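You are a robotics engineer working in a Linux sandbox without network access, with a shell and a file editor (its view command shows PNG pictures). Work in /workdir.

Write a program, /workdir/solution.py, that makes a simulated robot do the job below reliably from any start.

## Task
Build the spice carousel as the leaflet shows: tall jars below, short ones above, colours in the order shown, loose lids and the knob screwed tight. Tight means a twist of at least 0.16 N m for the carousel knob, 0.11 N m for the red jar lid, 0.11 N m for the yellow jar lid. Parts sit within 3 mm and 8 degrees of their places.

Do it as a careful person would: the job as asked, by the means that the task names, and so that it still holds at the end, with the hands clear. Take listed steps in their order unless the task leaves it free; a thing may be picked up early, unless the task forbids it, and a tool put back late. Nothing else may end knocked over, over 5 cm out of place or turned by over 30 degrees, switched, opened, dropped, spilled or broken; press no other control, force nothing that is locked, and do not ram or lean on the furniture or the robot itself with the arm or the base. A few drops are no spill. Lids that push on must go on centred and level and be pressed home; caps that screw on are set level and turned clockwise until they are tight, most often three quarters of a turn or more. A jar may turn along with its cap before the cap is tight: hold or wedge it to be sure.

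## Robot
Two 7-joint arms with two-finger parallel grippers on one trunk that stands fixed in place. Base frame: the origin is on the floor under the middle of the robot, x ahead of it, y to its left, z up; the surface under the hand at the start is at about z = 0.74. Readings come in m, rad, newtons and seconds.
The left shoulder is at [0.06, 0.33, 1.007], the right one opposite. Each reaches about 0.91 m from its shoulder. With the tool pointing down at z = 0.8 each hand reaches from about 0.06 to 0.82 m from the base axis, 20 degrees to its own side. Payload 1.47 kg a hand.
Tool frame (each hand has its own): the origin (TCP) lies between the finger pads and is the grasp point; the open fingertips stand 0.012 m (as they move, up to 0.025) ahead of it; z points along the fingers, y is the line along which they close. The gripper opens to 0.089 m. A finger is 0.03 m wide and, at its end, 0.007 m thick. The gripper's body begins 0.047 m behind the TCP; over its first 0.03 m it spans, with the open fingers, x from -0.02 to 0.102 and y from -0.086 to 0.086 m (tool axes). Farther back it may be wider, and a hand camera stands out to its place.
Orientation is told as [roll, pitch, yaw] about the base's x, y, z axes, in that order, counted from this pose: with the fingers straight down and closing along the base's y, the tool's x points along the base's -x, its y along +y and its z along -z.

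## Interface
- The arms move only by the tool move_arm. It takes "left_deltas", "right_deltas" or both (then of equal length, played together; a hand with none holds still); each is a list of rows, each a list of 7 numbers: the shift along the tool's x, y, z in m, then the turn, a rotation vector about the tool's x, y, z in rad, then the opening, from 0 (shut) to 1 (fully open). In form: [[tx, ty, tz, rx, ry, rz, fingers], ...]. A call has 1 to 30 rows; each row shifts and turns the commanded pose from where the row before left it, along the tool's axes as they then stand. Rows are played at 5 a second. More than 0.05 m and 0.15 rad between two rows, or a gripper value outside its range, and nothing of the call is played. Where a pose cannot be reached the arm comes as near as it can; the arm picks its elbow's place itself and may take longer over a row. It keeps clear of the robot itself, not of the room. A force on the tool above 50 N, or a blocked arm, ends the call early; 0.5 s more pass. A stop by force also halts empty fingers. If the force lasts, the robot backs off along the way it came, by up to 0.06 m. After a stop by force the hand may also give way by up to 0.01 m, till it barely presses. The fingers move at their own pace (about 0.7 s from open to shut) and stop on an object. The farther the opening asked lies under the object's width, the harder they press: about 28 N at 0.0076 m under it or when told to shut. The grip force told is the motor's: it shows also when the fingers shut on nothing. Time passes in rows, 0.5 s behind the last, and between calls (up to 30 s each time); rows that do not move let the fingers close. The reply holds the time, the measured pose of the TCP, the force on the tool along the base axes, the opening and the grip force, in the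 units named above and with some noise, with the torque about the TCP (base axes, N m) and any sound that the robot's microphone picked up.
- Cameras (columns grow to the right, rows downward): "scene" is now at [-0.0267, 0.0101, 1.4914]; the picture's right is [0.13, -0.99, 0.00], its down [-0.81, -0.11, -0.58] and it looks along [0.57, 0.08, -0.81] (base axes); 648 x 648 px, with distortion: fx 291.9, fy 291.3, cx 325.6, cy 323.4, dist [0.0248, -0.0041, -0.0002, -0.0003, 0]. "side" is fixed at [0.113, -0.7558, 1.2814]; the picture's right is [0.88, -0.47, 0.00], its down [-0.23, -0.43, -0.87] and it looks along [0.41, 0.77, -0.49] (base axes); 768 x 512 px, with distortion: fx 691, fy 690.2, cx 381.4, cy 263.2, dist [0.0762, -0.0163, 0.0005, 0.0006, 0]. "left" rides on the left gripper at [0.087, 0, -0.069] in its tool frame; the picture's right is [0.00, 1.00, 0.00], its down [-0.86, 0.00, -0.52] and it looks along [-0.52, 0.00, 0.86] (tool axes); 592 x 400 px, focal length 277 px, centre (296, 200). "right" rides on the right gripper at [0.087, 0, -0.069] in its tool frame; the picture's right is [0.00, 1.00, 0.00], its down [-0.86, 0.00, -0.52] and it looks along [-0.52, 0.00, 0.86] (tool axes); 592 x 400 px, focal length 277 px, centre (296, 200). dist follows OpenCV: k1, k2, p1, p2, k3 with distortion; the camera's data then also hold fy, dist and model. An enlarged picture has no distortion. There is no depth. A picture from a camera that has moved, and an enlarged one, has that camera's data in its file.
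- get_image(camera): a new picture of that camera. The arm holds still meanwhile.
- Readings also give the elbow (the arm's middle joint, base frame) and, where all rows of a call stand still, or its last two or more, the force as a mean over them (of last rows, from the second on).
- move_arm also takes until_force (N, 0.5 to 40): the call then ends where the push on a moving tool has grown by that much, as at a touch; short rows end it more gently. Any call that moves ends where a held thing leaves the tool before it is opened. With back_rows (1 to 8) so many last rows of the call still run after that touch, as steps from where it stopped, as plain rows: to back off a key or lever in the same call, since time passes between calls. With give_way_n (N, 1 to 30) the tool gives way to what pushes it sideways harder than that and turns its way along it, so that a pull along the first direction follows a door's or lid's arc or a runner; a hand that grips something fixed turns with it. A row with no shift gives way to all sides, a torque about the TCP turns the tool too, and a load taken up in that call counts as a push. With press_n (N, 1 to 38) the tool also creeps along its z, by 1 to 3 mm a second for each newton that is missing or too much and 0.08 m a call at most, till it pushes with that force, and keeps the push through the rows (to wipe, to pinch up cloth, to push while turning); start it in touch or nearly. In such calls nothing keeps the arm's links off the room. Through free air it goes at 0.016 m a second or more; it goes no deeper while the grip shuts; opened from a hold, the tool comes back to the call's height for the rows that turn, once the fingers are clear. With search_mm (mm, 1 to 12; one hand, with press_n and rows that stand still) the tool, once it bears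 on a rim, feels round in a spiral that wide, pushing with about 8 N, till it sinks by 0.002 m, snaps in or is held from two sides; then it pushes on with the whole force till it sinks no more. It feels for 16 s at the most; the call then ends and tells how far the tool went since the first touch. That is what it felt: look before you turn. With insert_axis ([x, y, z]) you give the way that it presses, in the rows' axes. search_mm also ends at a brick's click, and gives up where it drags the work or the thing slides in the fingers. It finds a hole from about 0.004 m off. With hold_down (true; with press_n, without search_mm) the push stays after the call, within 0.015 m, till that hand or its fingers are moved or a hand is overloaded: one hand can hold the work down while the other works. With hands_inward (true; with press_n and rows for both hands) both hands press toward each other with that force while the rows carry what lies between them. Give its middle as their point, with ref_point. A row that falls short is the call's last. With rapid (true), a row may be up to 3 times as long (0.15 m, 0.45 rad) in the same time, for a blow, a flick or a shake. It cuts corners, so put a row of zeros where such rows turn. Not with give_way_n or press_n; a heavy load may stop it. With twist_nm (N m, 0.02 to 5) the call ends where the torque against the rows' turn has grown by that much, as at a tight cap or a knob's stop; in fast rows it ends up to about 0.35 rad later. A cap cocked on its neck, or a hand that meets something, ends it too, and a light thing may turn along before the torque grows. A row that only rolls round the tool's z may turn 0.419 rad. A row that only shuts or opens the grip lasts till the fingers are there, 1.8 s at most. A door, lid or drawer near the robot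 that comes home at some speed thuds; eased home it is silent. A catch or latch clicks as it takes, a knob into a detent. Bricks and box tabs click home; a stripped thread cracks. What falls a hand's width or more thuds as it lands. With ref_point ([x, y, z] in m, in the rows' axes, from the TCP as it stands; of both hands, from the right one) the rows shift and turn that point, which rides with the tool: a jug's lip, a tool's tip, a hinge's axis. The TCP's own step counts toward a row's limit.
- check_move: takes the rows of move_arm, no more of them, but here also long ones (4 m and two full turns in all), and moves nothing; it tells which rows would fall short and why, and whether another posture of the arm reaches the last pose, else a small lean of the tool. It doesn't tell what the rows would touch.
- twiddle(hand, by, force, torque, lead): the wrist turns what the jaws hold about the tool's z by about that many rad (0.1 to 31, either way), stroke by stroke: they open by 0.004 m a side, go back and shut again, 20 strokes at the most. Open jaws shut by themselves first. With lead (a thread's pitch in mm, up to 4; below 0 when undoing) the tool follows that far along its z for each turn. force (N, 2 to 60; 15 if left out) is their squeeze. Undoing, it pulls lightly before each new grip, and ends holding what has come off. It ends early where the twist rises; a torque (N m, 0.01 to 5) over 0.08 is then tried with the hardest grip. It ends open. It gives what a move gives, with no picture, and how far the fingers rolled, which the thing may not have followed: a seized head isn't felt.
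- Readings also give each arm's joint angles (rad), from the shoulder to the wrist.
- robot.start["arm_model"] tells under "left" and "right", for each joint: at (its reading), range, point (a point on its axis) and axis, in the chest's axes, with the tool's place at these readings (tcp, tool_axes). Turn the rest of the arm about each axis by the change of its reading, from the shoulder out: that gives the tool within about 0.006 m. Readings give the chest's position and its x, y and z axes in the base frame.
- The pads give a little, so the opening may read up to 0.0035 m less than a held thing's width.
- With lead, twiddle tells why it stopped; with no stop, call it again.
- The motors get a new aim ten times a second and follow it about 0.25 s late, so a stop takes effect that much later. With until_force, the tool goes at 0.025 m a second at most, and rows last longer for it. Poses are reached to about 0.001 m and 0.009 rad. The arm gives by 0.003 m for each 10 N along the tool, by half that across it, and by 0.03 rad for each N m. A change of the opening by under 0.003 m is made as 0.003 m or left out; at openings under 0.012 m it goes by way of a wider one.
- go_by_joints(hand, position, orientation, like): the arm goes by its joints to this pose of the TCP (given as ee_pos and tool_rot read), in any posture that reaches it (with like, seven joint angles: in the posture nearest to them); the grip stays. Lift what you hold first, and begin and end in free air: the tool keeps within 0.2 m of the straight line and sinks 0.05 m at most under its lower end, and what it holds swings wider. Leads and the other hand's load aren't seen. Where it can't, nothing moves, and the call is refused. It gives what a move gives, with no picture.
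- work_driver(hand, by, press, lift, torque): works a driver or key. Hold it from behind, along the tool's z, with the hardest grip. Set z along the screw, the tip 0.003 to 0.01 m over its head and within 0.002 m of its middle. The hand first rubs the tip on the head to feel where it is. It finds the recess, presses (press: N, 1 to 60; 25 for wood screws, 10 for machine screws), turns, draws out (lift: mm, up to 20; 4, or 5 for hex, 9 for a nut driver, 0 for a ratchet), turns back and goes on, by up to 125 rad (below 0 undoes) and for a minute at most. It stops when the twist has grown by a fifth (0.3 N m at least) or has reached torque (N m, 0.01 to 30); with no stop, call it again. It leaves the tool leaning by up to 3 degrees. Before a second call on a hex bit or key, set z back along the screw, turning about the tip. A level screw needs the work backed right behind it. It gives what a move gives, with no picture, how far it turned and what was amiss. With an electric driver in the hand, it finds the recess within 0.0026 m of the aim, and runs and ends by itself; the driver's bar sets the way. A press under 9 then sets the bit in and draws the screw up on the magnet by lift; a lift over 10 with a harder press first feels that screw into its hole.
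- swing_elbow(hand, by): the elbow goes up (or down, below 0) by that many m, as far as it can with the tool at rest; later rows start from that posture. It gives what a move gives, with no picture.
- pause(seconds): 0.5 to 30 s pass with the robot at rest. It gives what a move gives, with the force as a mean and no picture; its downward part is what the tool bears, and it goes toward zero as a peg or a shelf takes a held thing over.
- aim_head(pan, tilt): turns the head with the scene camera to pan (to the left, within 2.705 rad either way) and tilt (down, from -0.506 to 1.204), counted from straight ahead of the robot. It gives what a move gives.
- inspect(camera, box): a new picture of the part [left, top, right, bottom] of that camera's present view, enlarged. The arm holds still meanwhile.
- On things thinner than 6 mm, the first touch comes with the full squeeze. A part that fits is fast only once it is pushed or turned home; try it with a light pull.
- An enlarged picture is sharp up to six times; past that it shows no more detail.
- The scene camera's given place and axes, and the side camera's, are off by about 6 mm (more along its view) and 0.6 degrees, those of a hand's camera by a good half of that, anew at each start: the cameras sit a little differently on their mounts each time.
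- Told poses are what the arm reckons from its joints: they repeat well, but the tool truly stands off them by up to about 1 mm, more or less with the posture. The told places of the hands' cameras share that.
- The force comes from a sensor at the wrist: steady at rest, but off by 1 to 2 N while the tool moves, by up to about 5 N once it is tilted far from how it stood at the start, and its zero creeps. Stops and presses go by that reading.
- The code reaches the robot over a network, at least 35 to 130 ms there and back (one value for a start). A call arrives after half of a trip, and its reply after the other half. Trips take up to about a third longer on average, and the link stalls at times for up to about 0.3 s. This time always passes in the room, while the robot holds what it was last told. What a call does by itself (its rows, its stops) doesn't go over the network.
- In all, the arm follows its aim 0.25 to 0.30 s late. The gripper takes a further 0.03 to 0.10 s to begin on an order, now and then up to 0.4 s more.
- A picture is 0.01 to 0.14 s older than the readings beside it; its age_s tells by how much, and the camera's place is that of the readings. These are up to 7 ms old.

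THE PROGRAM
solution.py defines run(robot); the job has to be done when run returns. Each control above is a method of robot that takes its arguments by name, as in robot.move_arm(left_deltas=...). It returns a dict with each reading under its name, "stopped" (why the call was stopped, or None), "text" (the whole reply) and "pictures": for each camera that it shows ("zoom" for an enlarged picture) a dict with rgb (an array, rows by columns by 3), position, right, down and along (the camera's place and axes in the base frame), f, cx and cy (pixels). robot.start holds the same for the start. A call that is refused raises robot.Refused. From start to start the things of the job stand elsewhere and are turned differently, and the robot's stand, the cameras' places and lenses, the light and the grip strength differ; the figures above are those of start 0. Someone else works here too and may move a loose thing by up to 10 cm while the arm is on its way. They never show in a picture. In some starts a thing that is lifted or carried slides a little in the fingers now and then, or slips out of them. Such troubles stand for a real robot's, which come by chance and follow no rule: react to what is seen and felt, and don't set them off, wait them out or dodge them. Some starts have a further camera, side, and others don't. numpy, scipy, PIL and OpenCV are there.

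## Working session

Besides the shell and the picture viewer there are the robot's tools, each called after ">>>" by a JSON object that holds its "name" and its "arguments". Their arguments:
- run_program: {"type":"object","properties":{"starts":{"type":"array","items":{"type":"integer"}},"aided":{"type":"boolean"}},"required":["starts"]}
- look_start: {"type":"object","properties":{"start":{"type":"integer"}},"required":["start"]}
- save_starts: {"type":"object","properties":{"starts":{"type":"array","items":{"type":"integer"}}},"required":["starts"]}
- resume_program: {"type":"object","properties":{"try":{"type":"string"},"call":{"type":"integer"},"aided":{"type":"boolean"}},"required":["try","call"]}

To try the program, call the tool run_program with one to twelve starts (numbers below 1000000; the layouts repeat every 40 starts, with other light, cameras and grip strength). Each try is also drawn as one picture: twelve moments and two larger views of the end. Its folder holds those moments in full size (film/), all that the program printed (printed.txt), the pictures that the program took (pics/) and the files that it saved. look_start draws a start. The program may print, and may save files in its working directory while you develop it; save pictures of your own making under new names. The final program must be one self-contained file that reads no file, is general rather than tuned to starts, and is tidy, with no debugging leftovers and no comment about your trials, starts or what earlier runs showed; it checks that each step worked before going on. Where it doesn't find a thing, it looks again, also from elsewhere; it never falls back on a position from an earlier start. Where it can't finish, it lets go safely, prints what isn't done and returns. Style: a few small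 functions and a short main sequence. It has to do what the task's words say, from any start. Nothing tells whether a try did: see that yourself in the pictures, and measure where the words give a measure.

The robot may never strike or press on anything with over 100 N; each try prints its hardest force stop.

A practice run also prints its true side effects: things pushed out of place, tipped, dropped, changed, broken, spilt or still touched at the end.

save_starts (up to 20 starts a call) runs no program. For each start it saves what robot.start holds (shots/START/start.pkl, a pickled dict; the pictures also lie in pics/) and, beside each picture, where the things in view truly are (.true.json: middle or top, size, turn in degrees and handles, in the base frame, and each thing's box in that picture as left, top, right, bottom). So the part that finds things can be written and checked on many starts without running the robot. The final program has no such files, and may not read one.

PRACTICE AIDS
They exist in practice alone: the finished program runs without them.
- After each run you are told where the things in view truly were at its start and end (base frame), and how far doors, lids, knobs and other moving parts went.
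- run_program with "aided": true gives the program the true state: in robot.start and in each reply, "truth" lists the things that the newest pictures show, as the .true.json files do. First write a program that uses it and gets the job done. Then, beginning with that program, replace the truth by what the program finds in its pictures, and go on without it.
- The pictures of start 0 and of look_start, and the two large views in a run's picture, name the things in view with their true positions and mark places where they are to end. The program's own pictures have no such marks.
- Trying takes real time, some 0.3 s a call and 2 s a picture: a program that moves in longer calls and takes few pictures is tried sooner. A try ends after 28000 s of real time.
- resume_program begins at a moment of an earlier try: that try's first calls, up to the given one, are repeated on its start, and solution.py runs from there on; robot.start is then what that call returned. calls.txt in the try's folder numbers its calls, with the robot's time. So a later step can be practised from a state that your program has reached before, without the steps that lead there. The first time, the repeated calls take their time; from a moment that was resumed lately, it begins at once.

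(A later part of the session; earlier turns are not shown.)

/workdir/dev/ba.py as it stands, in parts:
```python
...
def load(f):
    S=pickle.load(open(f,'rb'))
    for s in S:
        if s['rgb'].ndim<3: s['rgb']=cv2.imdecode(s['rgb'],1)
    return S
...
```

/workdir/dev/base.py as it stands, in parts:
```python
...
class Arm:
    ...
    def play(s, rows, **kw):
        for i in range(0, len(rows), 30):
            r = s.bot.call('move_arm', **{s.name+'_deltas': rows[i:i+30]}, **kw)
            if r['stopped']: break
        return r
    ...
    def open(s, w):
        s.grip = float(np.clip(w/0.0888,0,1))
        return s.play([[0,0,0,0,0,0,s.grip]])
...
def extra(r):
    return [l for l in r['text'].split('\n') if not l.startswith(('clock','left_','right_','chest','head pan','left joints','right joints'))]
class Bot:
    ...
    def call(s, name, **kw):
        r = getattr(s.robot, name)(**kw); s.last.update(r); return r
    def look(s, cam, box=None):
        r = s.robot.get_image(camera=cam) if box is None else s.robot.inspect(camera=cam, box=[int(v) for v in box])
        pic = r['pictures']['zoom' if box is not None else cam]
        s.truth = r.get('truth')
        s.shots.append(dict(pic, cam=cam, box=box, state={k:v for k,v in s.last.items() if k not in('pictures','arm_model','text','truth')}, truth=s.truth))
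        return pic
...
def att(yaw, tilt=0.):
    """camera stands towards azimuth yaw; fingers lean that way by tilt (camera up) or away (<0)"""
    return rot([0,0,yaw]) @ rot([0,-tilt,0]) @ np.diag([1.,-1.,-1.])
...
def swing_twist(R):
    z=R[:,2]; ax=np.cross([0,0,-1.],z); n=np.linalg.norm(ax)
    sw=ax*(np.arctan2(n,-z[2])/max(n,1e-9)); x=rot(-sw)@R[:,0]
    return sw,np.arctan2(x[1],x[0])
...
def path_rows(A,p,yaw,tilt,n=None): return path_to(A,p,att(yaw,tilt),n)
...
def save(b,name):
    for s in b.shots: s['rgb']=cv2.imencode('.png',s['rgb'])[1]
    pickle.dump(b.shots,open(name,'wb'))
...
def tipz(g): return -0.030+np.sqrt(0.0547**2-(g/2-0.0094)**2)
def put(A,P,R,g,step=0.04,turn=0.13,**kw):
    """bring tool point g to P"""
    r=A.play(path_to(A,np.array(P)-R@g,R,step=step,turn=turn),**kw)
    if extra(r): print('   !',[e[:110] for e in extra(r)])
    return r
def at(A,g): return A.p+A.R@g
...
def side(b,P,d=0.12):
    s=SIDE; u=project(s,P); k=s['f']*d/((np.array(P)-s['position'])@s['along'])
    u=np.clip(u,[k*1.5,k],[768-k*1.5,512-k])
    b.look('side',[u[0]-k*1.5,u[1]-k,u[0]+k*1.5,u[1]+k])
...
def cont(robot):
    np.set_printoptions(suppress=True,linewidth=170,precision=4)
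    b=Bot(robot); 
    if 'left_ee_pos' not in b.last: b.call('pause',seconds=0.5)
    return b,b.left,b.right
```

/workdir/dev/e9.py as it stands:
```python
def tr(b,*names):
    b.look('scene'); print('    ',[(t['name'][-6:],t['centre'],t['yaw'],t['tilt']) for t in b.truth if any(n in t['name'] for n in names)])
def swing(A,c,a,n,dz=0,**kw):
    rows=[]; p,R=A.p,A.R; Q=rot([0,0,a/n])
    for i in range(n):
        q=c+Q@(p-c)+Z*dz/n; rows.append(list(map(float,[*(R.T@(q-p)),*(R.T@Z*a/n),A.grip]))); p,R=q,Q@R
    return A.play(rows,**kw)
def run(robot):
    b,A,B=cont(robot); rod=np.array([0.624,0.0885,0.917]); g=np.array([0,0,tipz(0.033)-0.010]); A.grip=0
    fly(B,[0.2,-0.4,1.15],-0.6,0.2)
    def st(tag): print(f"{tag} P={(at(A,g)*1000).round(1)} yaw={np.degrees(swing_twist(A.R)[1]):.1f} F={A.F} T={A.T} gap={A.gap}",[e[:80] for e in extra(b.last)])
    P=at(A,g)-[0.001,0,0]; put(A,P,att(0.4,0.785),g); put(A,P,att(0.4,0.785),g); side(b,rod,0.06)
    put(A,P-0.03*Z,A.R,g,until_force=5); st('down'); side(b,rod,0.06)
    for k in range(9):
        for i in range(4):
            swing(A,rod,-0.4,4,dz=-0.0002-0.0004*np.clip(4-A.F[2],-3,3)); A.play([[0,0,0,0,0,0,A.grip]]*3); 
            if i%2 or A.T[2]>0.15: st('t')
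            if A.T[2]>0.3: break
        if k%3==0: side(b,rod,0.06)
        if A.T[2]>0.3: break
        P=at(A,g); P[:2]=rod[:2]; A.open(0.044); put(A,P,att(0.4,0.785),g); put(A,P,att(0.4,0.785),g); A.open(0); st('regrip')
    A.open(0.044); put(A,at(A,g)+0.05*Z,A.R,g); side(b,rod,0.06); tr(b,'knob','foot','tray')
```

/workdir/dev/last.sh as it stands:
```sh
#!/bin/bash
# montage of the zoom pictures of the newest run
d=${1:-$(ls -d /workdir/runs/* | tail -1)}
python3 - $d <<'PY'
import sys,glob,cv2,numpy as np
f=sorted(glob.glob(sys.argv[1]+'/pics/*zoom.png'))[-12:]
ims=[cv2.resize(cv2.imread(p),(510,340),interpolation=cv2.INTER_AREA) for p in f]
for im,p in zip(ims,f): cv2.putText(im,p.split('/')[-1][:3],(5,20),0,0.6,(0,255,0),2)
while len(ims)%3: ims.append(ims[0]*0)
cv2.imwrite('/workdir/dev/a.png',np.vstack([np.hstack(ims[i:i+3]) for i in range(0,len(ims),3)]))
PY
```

>>> {"name": "resume_program", "arguments": {"try": "024_start0", "call": 158, "aided": true}}

```text
start 0: the program ran to its end; ended at 416 s after 121 calls; force stops 0; side effects: none; picture: runs/025_start0/film.png
truly, at the start (base frame, m): carousel foot middle [0.624, 0.089, 0.831], turned -89.0 degrees; glide ring middle [0.493, 0.097, 0.75], turned -4.0 degrees; spacer sleeve middle [0.489, -0.17, 0.781], turned -43.0 degrees; carousel tray middle [0.725, 0.326, 0.761], turned 62.0 degrees; paprika jar middle [0.449, 0.333, 0.787], turned 84.0 degrees; cumin jar middle [0.566, 0.226, 0.787], turned -80.0 degrees; oregano jar middle [0.576, 0.486, 0.788], turned -152.0 degrees; salt jar middle [0.429, 0.483, 0.788], turned -24.0 degrees; pepper jar middle [0.374, 0.3, 0.788], turned -123.0 degrees; garlic jar middle [0.362, 0.399, 0.788], turned -132.0 degrees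; carousel tray middle [0.637, -0.126, 0.761], turned -89.0 degrees; chili jar middle [0.579, -0.289, 0.772], turned -140.0 degrees; turmeric jar middle [0.387, -0.243, 0.773], turned -52.0 degrees; coriander jar middle [0.495, -0.033, 0.773], turned -116.0 degrees; thyme jar middle [0.488, -0.268, 0.773], turned -148.0 degrees; cloves jar middle [0.417, -0.154, 0.773], turned 133.0 degrees
truly, at the end (base frame, m): carousel foot middle [0.624, 0.089, 0.831], turned -89.0 degrees; carousel tray middle [0.624, 0.089, 0.787], turned 99.0 degrees; paprika jar middle [0.567, 0.079, 0.817], turned 93.0 degrees; cumin jar middle [0.602, 0.034, 0.817], turned -12.0 degrees; oregano jar middle [0.659, 0.044, 0.819], turned -24.0 degrees; salt jar middle [0.429, 0.483, 0.788], turned -24.0 degrees; pepper jar middle [0.374, 0.3, 0.788], turned -123.0 degrees; garlic jar middle [0.587, 0.134, 0.819], turned 178.0 degrees; carousel tray middle [0.623, 0.088, 0.887], turned -113.0 degrees; chili jar middle [0.579, -0.289, 0.772], turned -140.0 degrees; turmeric jar middle [0.387, -0.243, 0.773], turned -52.0 degrees; coriander jar middle [0.496, -0.033, 0.773], turned -117.0 degrees; thyme jar middle [0.488, -0.268, 0.773], turned -148.0 degrees; cloves jar middle [0.417, -0.154, 0.773], turned 133.0 degrees; ginger jar middle [0.392, -0.321, 0.773], turned -54.0 degrees; carousel knob middle [0.624, 0.089, 0.937], turned 123.0 degrees
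=[623.9  88.7 961. ] yaw=-69.0 F=[-4.   0.2 -0.5] T=[ 0.    0.05 -0.08] gap=0.0316 []
regrip P=[624.2  88.8 960.5] yaw=22.8 F=[-0.4  0.9  0.4] T=[ 0.01  0.08 -0.02] gap=0.0319 []
t P=[624.3  88.2 960.4] yaw=-22.9 F=[-0.2  0.   4.2] T=[-0.04  0.04  0.02] gap=0.0319 []
t P=[623.9  87.6 960.2] yaw=-69.1 F=[ 2.  -1.   2.7] T=[-0.07  0.06  0.  ] gap=0.0319 []
regrip P=[624.1  88.4 960.6] yaw=22.7 F=[-0.4  2.2  2.7] T=[ 0.11  0.1  -0.01] gap=0.0319 []
t P=[624.   88.4 960.6] yaw=-22.7 F=[0.3 1.2 3.4] T=[ 0.11 -0.09  0.03] gap=0.0319 []
t P=[623.8  88.2 960.1] yaw=-68.8 F=[-0.1  1.8  4. ] T=[0.09 0.02 0.03] gap=0.0319 []
regrip P=[624.   88.6 959.9] yaw=22.9 F=[-0.6 -0.3  0.2] T=[0.07 0.01 0.01] gap=0.0325 []
t P=[623.9  88.4 959.7] yaw=-22.8 F=[0.1 0.1 4. ] T=[ 0.13 -0.08  0.05] gap=0.0319 []
t P=[623.6  88.1 959.8] yaw=-68.9 F=[ 0.2 -0.1  3.9] T=[0.09 0.01 0.  ] gap=0.0319 []
regrip P=[624.1  88.7 959.4] yaw=22.7 F=[-0.1 -0.7  0.3] T=[0.1  0.05 0.04] gap=0.0325 []
t P=[623.9  88.2 959.3] yaw=-23.4 F=[-0.3  0.2  4. ] T=[ 0.09 -0.08  0.05] gap=0.0319 []
t P=[623.6  87.9 959.3] yaw=-68.8 F=[0.2 0.2 4.4] T=[ 0.07 -0.03 -0.01] gap=0.0319 []
regrip P=[623.5  88.3 959.6] yaw=23.0 F=[ 0.1 -0.9 -0.2] T=[0.12 0.01 0.07] gap=0.0325 []
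t P=[623.6  88.6 959.6] yaw=-22.7 F=[ 1.4 -2.9  4. ] T=[-0.02 -0.04  0.  ] gap=0.0319 []
t P=[623.7  88.7 959.3] yaw=-68.5 F=[-1.3 -2.4  5. ] T=[-0.02  0.03  0.01] gap=0.0319 []
regrip P=[623.8  88.5 959.4] yaw=22.9 F=[-0.2 -0.6  0. ] T=[ 0.11 -0.02  0.01] gap=0.0325 []
t P=[623.5  88.6 959.5] yaw=-23.3 F=[0.6 0.  3.4] T=[ 0.16  0.06 -0.01] gap=0.0319 []
t P=[623.7  88.5 959.2] yaw=-68.8 F=[ 2.2 -1.   3.5] T=[ 0.09 -0.17  0.05] gap=0.0319 []
regrip P=[624.1  88.5 959.9] yaw=22.8 F=[ 0.2 -0.6 -0.1] T=[0.1  0.04 0.02] gap=0.0325 []
t P=[624.   88.4 959.7] yaw=-22.9 F=[ 0.4 -0.2  3.6] T=[ 0.13 -0.08  0.03] gap=0.0325 []
t P=[623.7  88.4 959.7] yaw=-68.7 F=[-0.1 -1.1  3.8] T=[ 0.05 -0.04  0.03] gap=0.0319 []
regrip P=[623.7  88.4 961.1] yaw=22.9 F=[-0.8  0.8  2.3] T=[ 0.11 -0.02 -0.01] gap=0.0325 []
t P=[623.5  88.5 960.9] yaw=-22.9 F=[-0.1  0.   3.5] T=[ 0.06 -0.07  0.03] gap=0.0325 []
t P=[623.5  88.8 960.8] yaw=-68.9 F=[-1.9 -0.7  5.3] T=[ 0.06 -0.11 -0.04] gap=0.0319 []
regrip P=[623.9  88.5 961. ] yaw=22.8 F=[-0.5 -0.1  0. ] T=[0.11 0.01 0.03] gap=0.0325 []
     [('l foot', [0.624, 0.089, 0.831], -89.0, 0), ('l tray', [0.624, 0.089, 0.787], 99.0, 1), ('l tray', [0.623, 0.088, 0.887], -113.0, 1), ('l knob', [0.624, 0.089, 0.937], 123.0, 0)]
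```

```bash
cd /workdir && bash dev/last.sh; head -8 runs/025_start0/printed.txt
```

```text
   ! ['stopped in row 1 (left hand): the force on the tool changed by as much as was asked; the commanded pose now li']
down P=[624.2  88.5 966.8] yaw=23.1 F=[-0.2  0.5  1.1] T=[-0.04  0.12 -0.07] gap=0.0316 ['stopped in row 1 (left hand): the force on the tool changed by as much as was as']
t P=[623.8  88.4 963.6] yaw=-23.1 F=[ 0.4 -0.1 -0.2] T=[ 0.06  0.05 -0.05] gap=0.0316 []
t P=[623.9  88.7 961. ] yaw=-69.0 F=[-4.   0.2 -0.5] T=[ 0.    0.05 -0.08] gap=0.0316 []
regrip P=[624.2  88.8 960.5] yaw=22.8 F=[-0.4  0.9  0.4] T=[ 0.01  0.08 -0.02] gap=0.0319 []
t P=[624.3  88.2 960.4] yaw=-22.9 F=[-0.2  0.   4.2] T=[-0.04  0.04  0.02] gap=0.0319 []
t P=[623.9  87.6 960.2] yaw=-69.1 F=[ 2.  -1.   2.7] T=[-0.07  0.06  0.  ] gap=0.0319 []
regrip P=[624.1  88.4 960.6] yaw=22.7 F=[-0.4  2.2  2.7] T=[ 0.11  0.1  -0.01] gap=0.0319 []
```

View /workdir/dev/a.png

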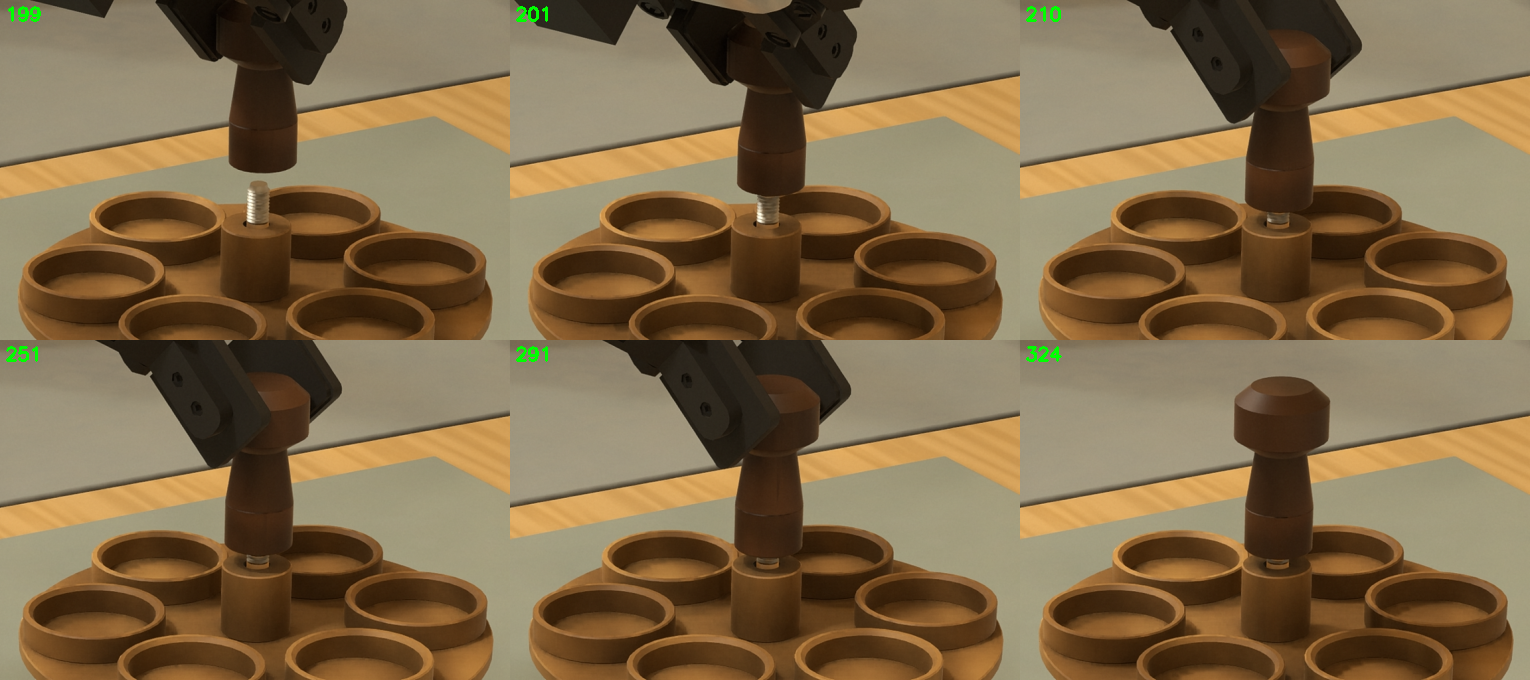

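```bash
cd /workdir && python3 - <<'EOF'
s=open('dev/e8.py').read()
s=s[:s.index('def run')]+'''def run(robot):
    b,A,B=cont(robot); rod=np.array([0.624,0.0885,0.917]); g=np.array([0,0,tipz(0.033)-0.010]); A.grip=0.044/0.0888
    def st(tag): print(f"{tag} P={(at(A,g)*1000).round(1)} yaw={np.degrees(swing_twist(A.R)[1]):.1f} F={A.F} T={A.T} gap={A.gap}",[e[:120] for e in extra(b.last)])
    P=np.array([*rod[:2],0.959])
    for k in range(16):
        put(A,P,att(0.4,0.785),g); put(A,P,att(0.4,0.785),g); A.open(0)
        swing(A,rod,-1.6,16,dz=-0.0005,twist_nm=0.25); s=b.last['stopped']; A.play([[0,0,0,0,0,0,A.grip]]*3); st('t'); print(s); tr(b,'knob')
        if s:
            for i in range(6): swing(A,rod,-0.05,1); A.play([[0,0,0,0,0,0,A.grip]]*3); st('t'); tr(b,'knob','foot')
        A.open(0.044)
        if s: break
    put(A,at(A,g)+0.05*Z,A.R,g); side(b,rod,0.06); tr(b,'knob','foot','tray')
'''
open('dev/e9.py','w').write(s)
EOF
cat dev/base.py dev/e9.py > solution.py; tail -4 runs/025_start0/calls.txt
```

```text
276 414.8 s move_arm
277 415.8 s move_arm
278 415.9 s inspect
279 415.9 s get_image
```

>>> {"name": "resume_program", "arguments": {"try": "025_start0", "call": 279, "aided": true}}

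```text
start 0: the program ran to its end; ended at 615 s after 133 calls; force stops 0; side effects: none; picture: runs/026_start0/film.png
truly, at the start (base frame, m): carousel foot middle [0.624, 0.089, 0.831], turned -89.0 degrees; glide ring middle [0.493, 0.097, 0.75], turned -4.0 degrees; spacer sleeve middle [0.489, -0.17, 0.781], turned -43.0 degrees; carousel tray middle [0.725, 0.326, 0.761], turned 62.0 degrees; paprika jar middle [0.449, 0.333, 0.787], turned 84.0 degrees; cumin jar middle [0.566, 0.226, 0.787], turned -80.0 degrees; oregano jar middle [0.576, 0.486, 0.788], turned -152.0 degrees; salt jar middle [0.429, 0.483, 0.788], turned -24.0 degrees; pepper jar middle [0.374, 0.3, 0.788], turned -123.0 degrees; garlic jar middle [0.362, 0.399, 0.788], turned -132.0 degrees; carousel tray middle [0.637, -0.126, 0.761], turned -89.0 degrees; chili jar middle [0.579, -0.289, 0.772], turned -140.0 degrees; turmeric jar middle [0.387, -0.243, 0.773], turned -52.0 degrees; coriander jar middle [0.495, -0.033, 0.773], turned -116.0 degrees; thyme jar middle [0.488, -0.268, 0.773], turned -148.0 degrees; cloves jar middle [0.417, -0.154, 0.773], turned 133.0 degrees
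truly, at the end (base frame, m): carousel foot middle [0.624, 0.088, 0.831], turned -90.0 degrees; carousel tray middle [0.624, 0.088, 0.787], turned 98.0 degrees; paprika jar middle [0.567, 0.079, 0.817], turned 92.0 degrees; cumin jar middle [0.601, 0.034, 0.817], turned -13.0 degrees; oregano jar middle [0.659, 0.043, 0.819], turned -24.0 degrees; salt jar middle [0.429, 0.483, 0.788], turned -24.0 degrees; pepper jar middle [0.374, 0.3, 0.788], turned -123.0 degrees; garlic jar middle [0.588, 0.134, 0.819], turned 177.0 degrees; carousel tray middle [0.623, 0.088, 0.887], turned -114.0 degrees; chili jar middle [0.579, -0.289, 0.772], turned -140.0 degrees; turmeric jar middle [0.387, -0.243, 0.773], turned -52.0 degrees; coriander jar middle [0.496, -0.033, 0.773], turned -117.0 degrees; thyme jar middle [0.488, -0.268, 0.773], turned -148.0 degrees; cloves jar middle [0.417, -0.154, 0.773], turned 133.0 degrees; ginger jar middle [0.392, -0.321, 0.773], turned -54.0 degrees; carousel knob middle [0.624, 0.088, 0.932], turned 165.0 degrees
 1.6] T=[-0.02  0.    0.  ] gap=0.0328 []
None
     [('l knob', [0.624, 0.089, 0.934], 20.0, 0)]
t P=[623.9  88.5 958.1] yaw=-69.1 F=[-2.4 -1.6  0.8] T=[-0.04 -0.01 -0.01] gap=0.0328 []
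None
     [('l knob', [0.624, 0.089, 0.934], -72.0, 0)]
t P=[623.9  88.3 958.9] yaw=-69.3 F=[-1.5 -2.1  2.2] T=[-0.06  0.01 -0.04] gap=0.0328 []
None
     [('l knob', [0.624, 0.089, 0.934], -164.0, 0)]
t P=[623.8  88.9 959.1] yaw=-68.7 F=[-3.4  1.3 -0.2] T=[-0.01  0.05 -0.04] gap=0.0328 []
None
     [('l knob', [0.624, 0.089, 0.934], 104.0, 0)]
t P=[623.9  87.5 958.7] yaw=-69.1 F=[1.6 0.5 2.3] T=[-0.06 -0.08 -0.01] gap=0.0325 []
None
     [('l knob', [0.624, 0.089, 0.933], 11.0, 0)]
t P=[624.1  88.  959.6] yaw=-69.2 F=[ 2.2 -2.1 -0.3] T=[-0.1  -0.06  0.02] gap=0.0325 []
None
     [('l knob', [0.624, 0.089, 0.933], -81.0, 0)]
t P=[623.9  88.5 958.8] yaw=-68.8 F=[0.4 0.1 2. ] T=[-0.04 -0.06  0.01] gap=0.0319 []
None
     [('l knob', [0.624, 0.089, 0.933], -173.0, 0)]
t P=[623.5  88.5 959.6] yaw=3.5 F=[ 0.2  0.8 -0.5] T=[ 0.   -0.05 -0.28] gap=0.0319 []
stopped in row 4 (left hand): the torque grew by the amount asked; the commanded pose is now the measured one
     [('l knob', [0.624, 0.089, 0.932], 168.0, 0)]
t P=[623.5  88.6 959.6] yaw=1.8 F=[ 0.1 -0.4 -0.8] T=[ 0.1  -0.07  0.17] gap=0.0319 []
     [('l foot', [0.624, 0.089, 0.831], -90.0, 0), ('l knob', [0.624, 0.089, 0.932], 167.0, 0)]
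t P=[623.9  88.3 959.6] yaw=-1.1 F=[ 0.5 -0.9 -0.7] T=[-0.08 -0.12  0.45] gap=0.0319 []
     [('l foot', [0.624, 0.089, 0.831], -90.0, 0), ('l knob', [0.624, 0.089, 0.932], 166.0, 0)]
t P=[624.1  88.3 959.6] yaw=-3.6 F=[ 1.1 -0.7 -0.5] T=[ 0.01 -0.11  0.41] gap=0.0325 []
     [('l foot', [0.624, 0.089, 0.831], -90.0, 0), ('l knob', [0.624, 0.089, 0.932], 166.0, 0)]
t P=[624.1  88.3 959.6] yaw=-6.6 F=[ 0.4 -0.6 -0.7] T=[-0.09 -0.11  0.47] gap=0.0325 []
     [('l foot', [0.624, 0.089, 0.831], -90.0, 0), ('l knob', [0.624, 0.089, 0.932], 166.0, 0)]
t P=[623.6  87.9 959.5] yaw=-9.7 F=[-0.8 -0.4 -0.5] T=[ 0.04 -0.11  0.31] gap=0.0328 []
     [('l foot', [0.624, 0.088, 0.831], -90.0, 0), ('l knob', [0.624, 0.088, 0.932], 165.0, 0)]
t P=[623.7  88.1 959.3] yaw=-12.6 F=[ 0.4 -0.3 -0.5] T=[ 0.06 -0.05  0.23] gap=0.0328 []
     [('l foot', [0.624, 0.088, 0.831], -90.0, 0), ('l knob', [0.624, 0.088, 0.932], 165.0, 0)]
     [('l foot', [0.624, 0.088, 0.831], -90.0, 0), ('l tray', [0.624, 0.088, 0.787], 98.0, 1), ('l tray', [0.623, 0.088, 0.887], -114.0, 1), ('l knob', [0.624, 0.088, 0.932], 165.0, 0)]
```

```bash
cd /workdir
head -20 runs/026_start0/printed.txt | cut -c1-120 | grep knob; ls runs | tail -3
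```

```text
     [('l knob', [0.624, 0.089, 0.937], 31.0, 0)]
     [('l knob', [0.624, 0.089, 0.937], -59.0, 0)]
     [('l knob', [0.624, 0.089, 0.936], -150.0, 0)]
     [('l knob', [0.624, 0.089, 0.936], 118.0, 0)]
     [('l knob', [0.624, 0.089, 0.936], 27.0, 0)]
     [('l knob', [0.624, 0.089, 0.935], -65.0, 0)]
024_start0
025_start0
026_start0
```

```bash
cd /workdir/dev && python3 - <<'EOF'
from ba import *
S=[s for s in load('../runs/007_start3/survey.pkl')]
print([(s['cam'],s['box'] is not None) for s in S])
ims=[s['rgb'][...,::-1] for s in S if s['box'] is None and s['cam'] in('left','right')][:6]
cv2.imwrite('a.png',np.vstack([np.hstack(ims[:3]),np.hstack(ims[3:6])]))
EOF
```

```text
[('left', False), ('right', False), ('left', False), ('right', False), ('left', True), ('right', True), ('left', False), ('right', False), ('left', True), ('right', True), ('left', False), ('right', False)]
```

View /workdir/dev/a.png

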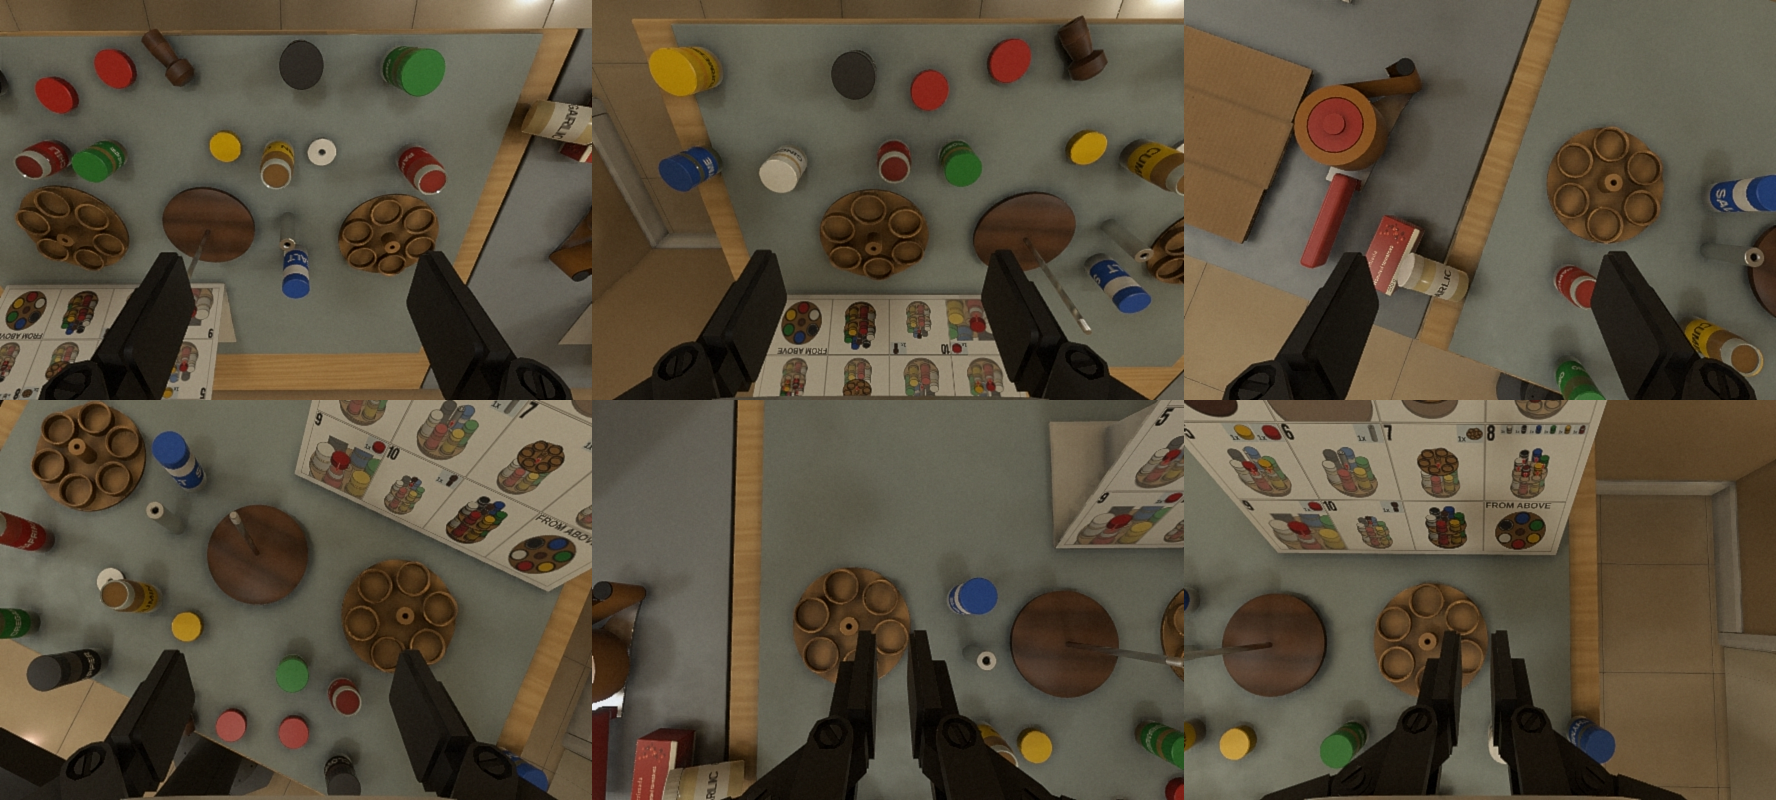

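```bash
cd /workdir && cat > dev/e10.py <<'EOF'
def run(robot):
    np.set_printoptions(suppress=True,linewidth=170,precision=4)
    b=Bot(robot); L,Rr=b.left,b.right
    def both(pl,yl,pr,yr,t):
        n=max(len(path_rows(L,pl,yl,t)),len(path_rows(Rr,pr,yr,t)))
        r=b.call('move_arm',left_deltas=path_rows(L,pl,yl,t,n),right_deltas=path_rows(Rr,pr,yr,t,n))
        if extra(r) or r['stopped']: print(r['stopped'],extra(r))
        b.call('pause',seconds=0.5); b.look('left'); b.look('right')
    b.look('left'); b.look('right')
    both([0.52,0.36,1.06],-2.2,[0.52,-0.3,1.06],2.2,0.1)
    both([0.40,0.45,1.05],-0.6,[0.38,-0.08,1.05],0.0,0.5)
    both([0.58,0.52,1.05],0.3,[0.60,-0.06,1.05],0.5,0.55)
    both([0.60,0.22,1.05],-0.3,[0.58,-0.36,1.05],0.0,0.55)
    both([0.38,0.18,1.05],0.2,[0.38,-0.36,1.05],0.4,0.45)
    both([0.30,0.55,1.05],0.5,[0.30,-0.5,1.05],-0.4,0.5)
    b.call('aim_head',pan=-0.1,tilt=0.7)
    b.look('scene',[200,200,470,470])
    save(b,'survey.pkl')
EOF
cat dev/base.py dev/e10.py > solution.py
```

```text
(no output)
```

>>> {"name": "run_program", "arguments": {"starts": [14,34]}}

```text
start 14: the program ran to its end; ended at 24 s after 28 calls; force stops 0; side effects: none; picture: runs/027_start14/film.png
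truly, at the start (base frame, m): carousel foot middle [0.802, 0.099, 0.831], turned -157.0 degrees; glide ring middle [0.652, 0.106, 0.75], turned -91.0 degrees; spacer sleeve middle [0.559, -0.277, 0.781], turned 167.0 degrees; carousel tray middle [0.858, 0.345, 0.761], turned -114.0 degrees; paprika jar middle [0.596, 0.12, 0.787], turned -99.0 degrees; cumin jar middle [0.559, 0.486, 0.787], turned -43.0 degrees; oregano jar middle [0.624, 0.492, 0.788], turned -91.0 degrees; salt jar middle [0.528, 0.389, 0.788], turned 33.0 degrees; pepper jar middle [0.572, 0.007, 0.788], turned 27.0 degrees; garlic jar middle [0.7, 0.443, 0.788], turned -171.0 degrees; carousel tray middle [0.788, -0.116, 0.761], turned 98.0 degrees; chili jar middle [0.739, -0.314, 0.772], turned -108.0 degrees; turmeric jar middle [0.638, -0.213, 0.773], turned 73.0 degrees; coriander jar middle [0.65, -0.054, 0.773], turned -118.0 degrees; thyme jar middle [0.664, -0.393, 0.77], turned 96.0 degrees; cloves jar middle [0.546, -0.203, 0.773], turned -29.0 degrees
truly, at the end (base frame, m): carousel foot middle [0.802, 0.099, 0.831], turned -157.0 degrees; glide ring middle [0.652, 0.106, 0.75], turned -91.0 degrees; spacer sleeve middle [0.559, -0.277, 0.781], turned 167.0 degrees; carousel tray middle [0.858, 0.345, 0.761], turned -114.0 degrees; paprika jar middle [0.596, 0.12, 0.787], turned -99.0 degrees; cumin jar middle [0.559, 0.486, 0.787], turned -43.0 degrees; oregano jar middle [0.624, 0.492, 0.788], turned -91.0 degrees; salt jar middle [0.528, 0.389, 0.788], turned 33.0 degrees; pepper jar middle [0.572, 0.007, 0.788], turned 27.0 degrees; garlic jar middle [0.7, 0.443, 0.788], turned -171.0 degrees; carousel tray middle [0.788, -0.116, 0.761], turned 98.0 degrees; chili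 jar middle [0.739, -0.314, 0.772], turned -108.0 degrees; turmeric jar middle [0.638, -0.213, 0.773], turned 73.0 degrees; coriander jar middle [0.65, -0.054, 0.773], turned -118.0 degrees; thyme jar middle [0.664, -0.393, 0.77], turned 96.0 degrees; cloves jar middle [0.546, -0.203, 0.773], turned -29.0 degrees

start 34: the program ran to its end; ended at 26 s after 28 calls; force stops 0; side effects: none; picture: runs/027_start34/film.png
truly, at the start (base frame, m): carousel foot middle [0.774, 0.093, 0.831], turned -89.0 degrees; glide ring middle [0.558, 0.15, 0.75], turned 130.0 degrees; spacer sleeve middle [0.509, -0.036, 0.781], turned 115.0 degrees; carousel tray middle [0.845, 0.316, 0.761], turned -159.0 degrees; paprika jar middle [0.61, 0.588, 0.761], turned 7.0 degrees; cumin jar middle [0.643, 0.211, 0.787], turned 96.0 degrees; oregano jar middle [0.546, 0.516, 0.788], turned 86.0 degrees; salt jar middle [0.717, 0.468, 0.788], turned 173.0 degrees; pepper jar middle [0.622, 0.141, 0.788], turned 4.0 degrees; garlic jar middle [0.677, 0.276, 0.788], turned -159.0 degrees; carousel tray middle [0.786, -0.122, 0.761], turned -89.0 degrees; chili jar middle [0.66, -0.184, 0.772], turned -101.0 degrees; turmeric jar middle [0.533, -0.288, 0.773], turned -135.0 degrees; coriander jar middle [0.645, -0.029, 0.773], turned -116.0 degrees; thyme jar middle [0.613, -0.297, 0.773], turned 169.0 degrees; cloves jar middle [0.584, -0.166, 0.773], turned -55.0 degrees
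truly, at the end (base frame, m): carousel foot middle [0.774, 0.093, 0.831], turned -89.0 degrees; glide ring middle [0.558, 0.15, 0.75], turned 130.0 degrees; spacer sleeve middle [0.509, -0.036, 0.781], turned 115.0 degrees; carousel tray middle [0.845, 0.316, 0.761], turned -159.0 degrees; paprika jar middle [0.61, 0.588, 0.761], turned 7.0 degrees; cumin jar middle [0.643, 0.211, 0.787], turned 96.0 degrees; oregano jar middle [0.546, 0.516, 0.788], turned 86.0 degrees; salt jar middle [0.717, 0.468, 0.788], turned 173.0 degrees; pepper jar middle [0.622, 0.141, 0.788], turned 4.0 degrees; garlic jar middle [0.677, 0.276, 0.788], turned -159.0 degrees; carousel tray middle [0.786, -0.122, 0.761], turned -89.0 degrees; chili jar middle [0.66, -0.184, 0.772], turned -101.0 degrees; turmeric jar middle [0.533, -0.288, 0.773], turned -135.0 degrees; coriander jar middle [0.645, -0.029, 0.773], turned -116.0 degrees; thyme jar middle [0.613, -0.297, 0.773], turned 169.0 degrees; cloves jar middle [0.584, -0.166, 0.773], turned -55.0 degrees
```

```bash
cd /workdir/dev && cat > mont.py <<'EOF'
from ba import *
S=load(sys.argv[1])
ims=[cv2.resize(s['rgb'][...,::-1],(444,300),interpolation=cv2.INTER_AREA) for s in S]
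while len(ims)%4: ims.append(ims[0]*0)
cv2.imwrite('a.png',np.vstack([np.hstack(ims[i:i+4]) for i in range(0,len(ims),4)]))
EOF
python3 mont.py ../runs/027_start34/survey.pkl
```

```text
(no output)
```

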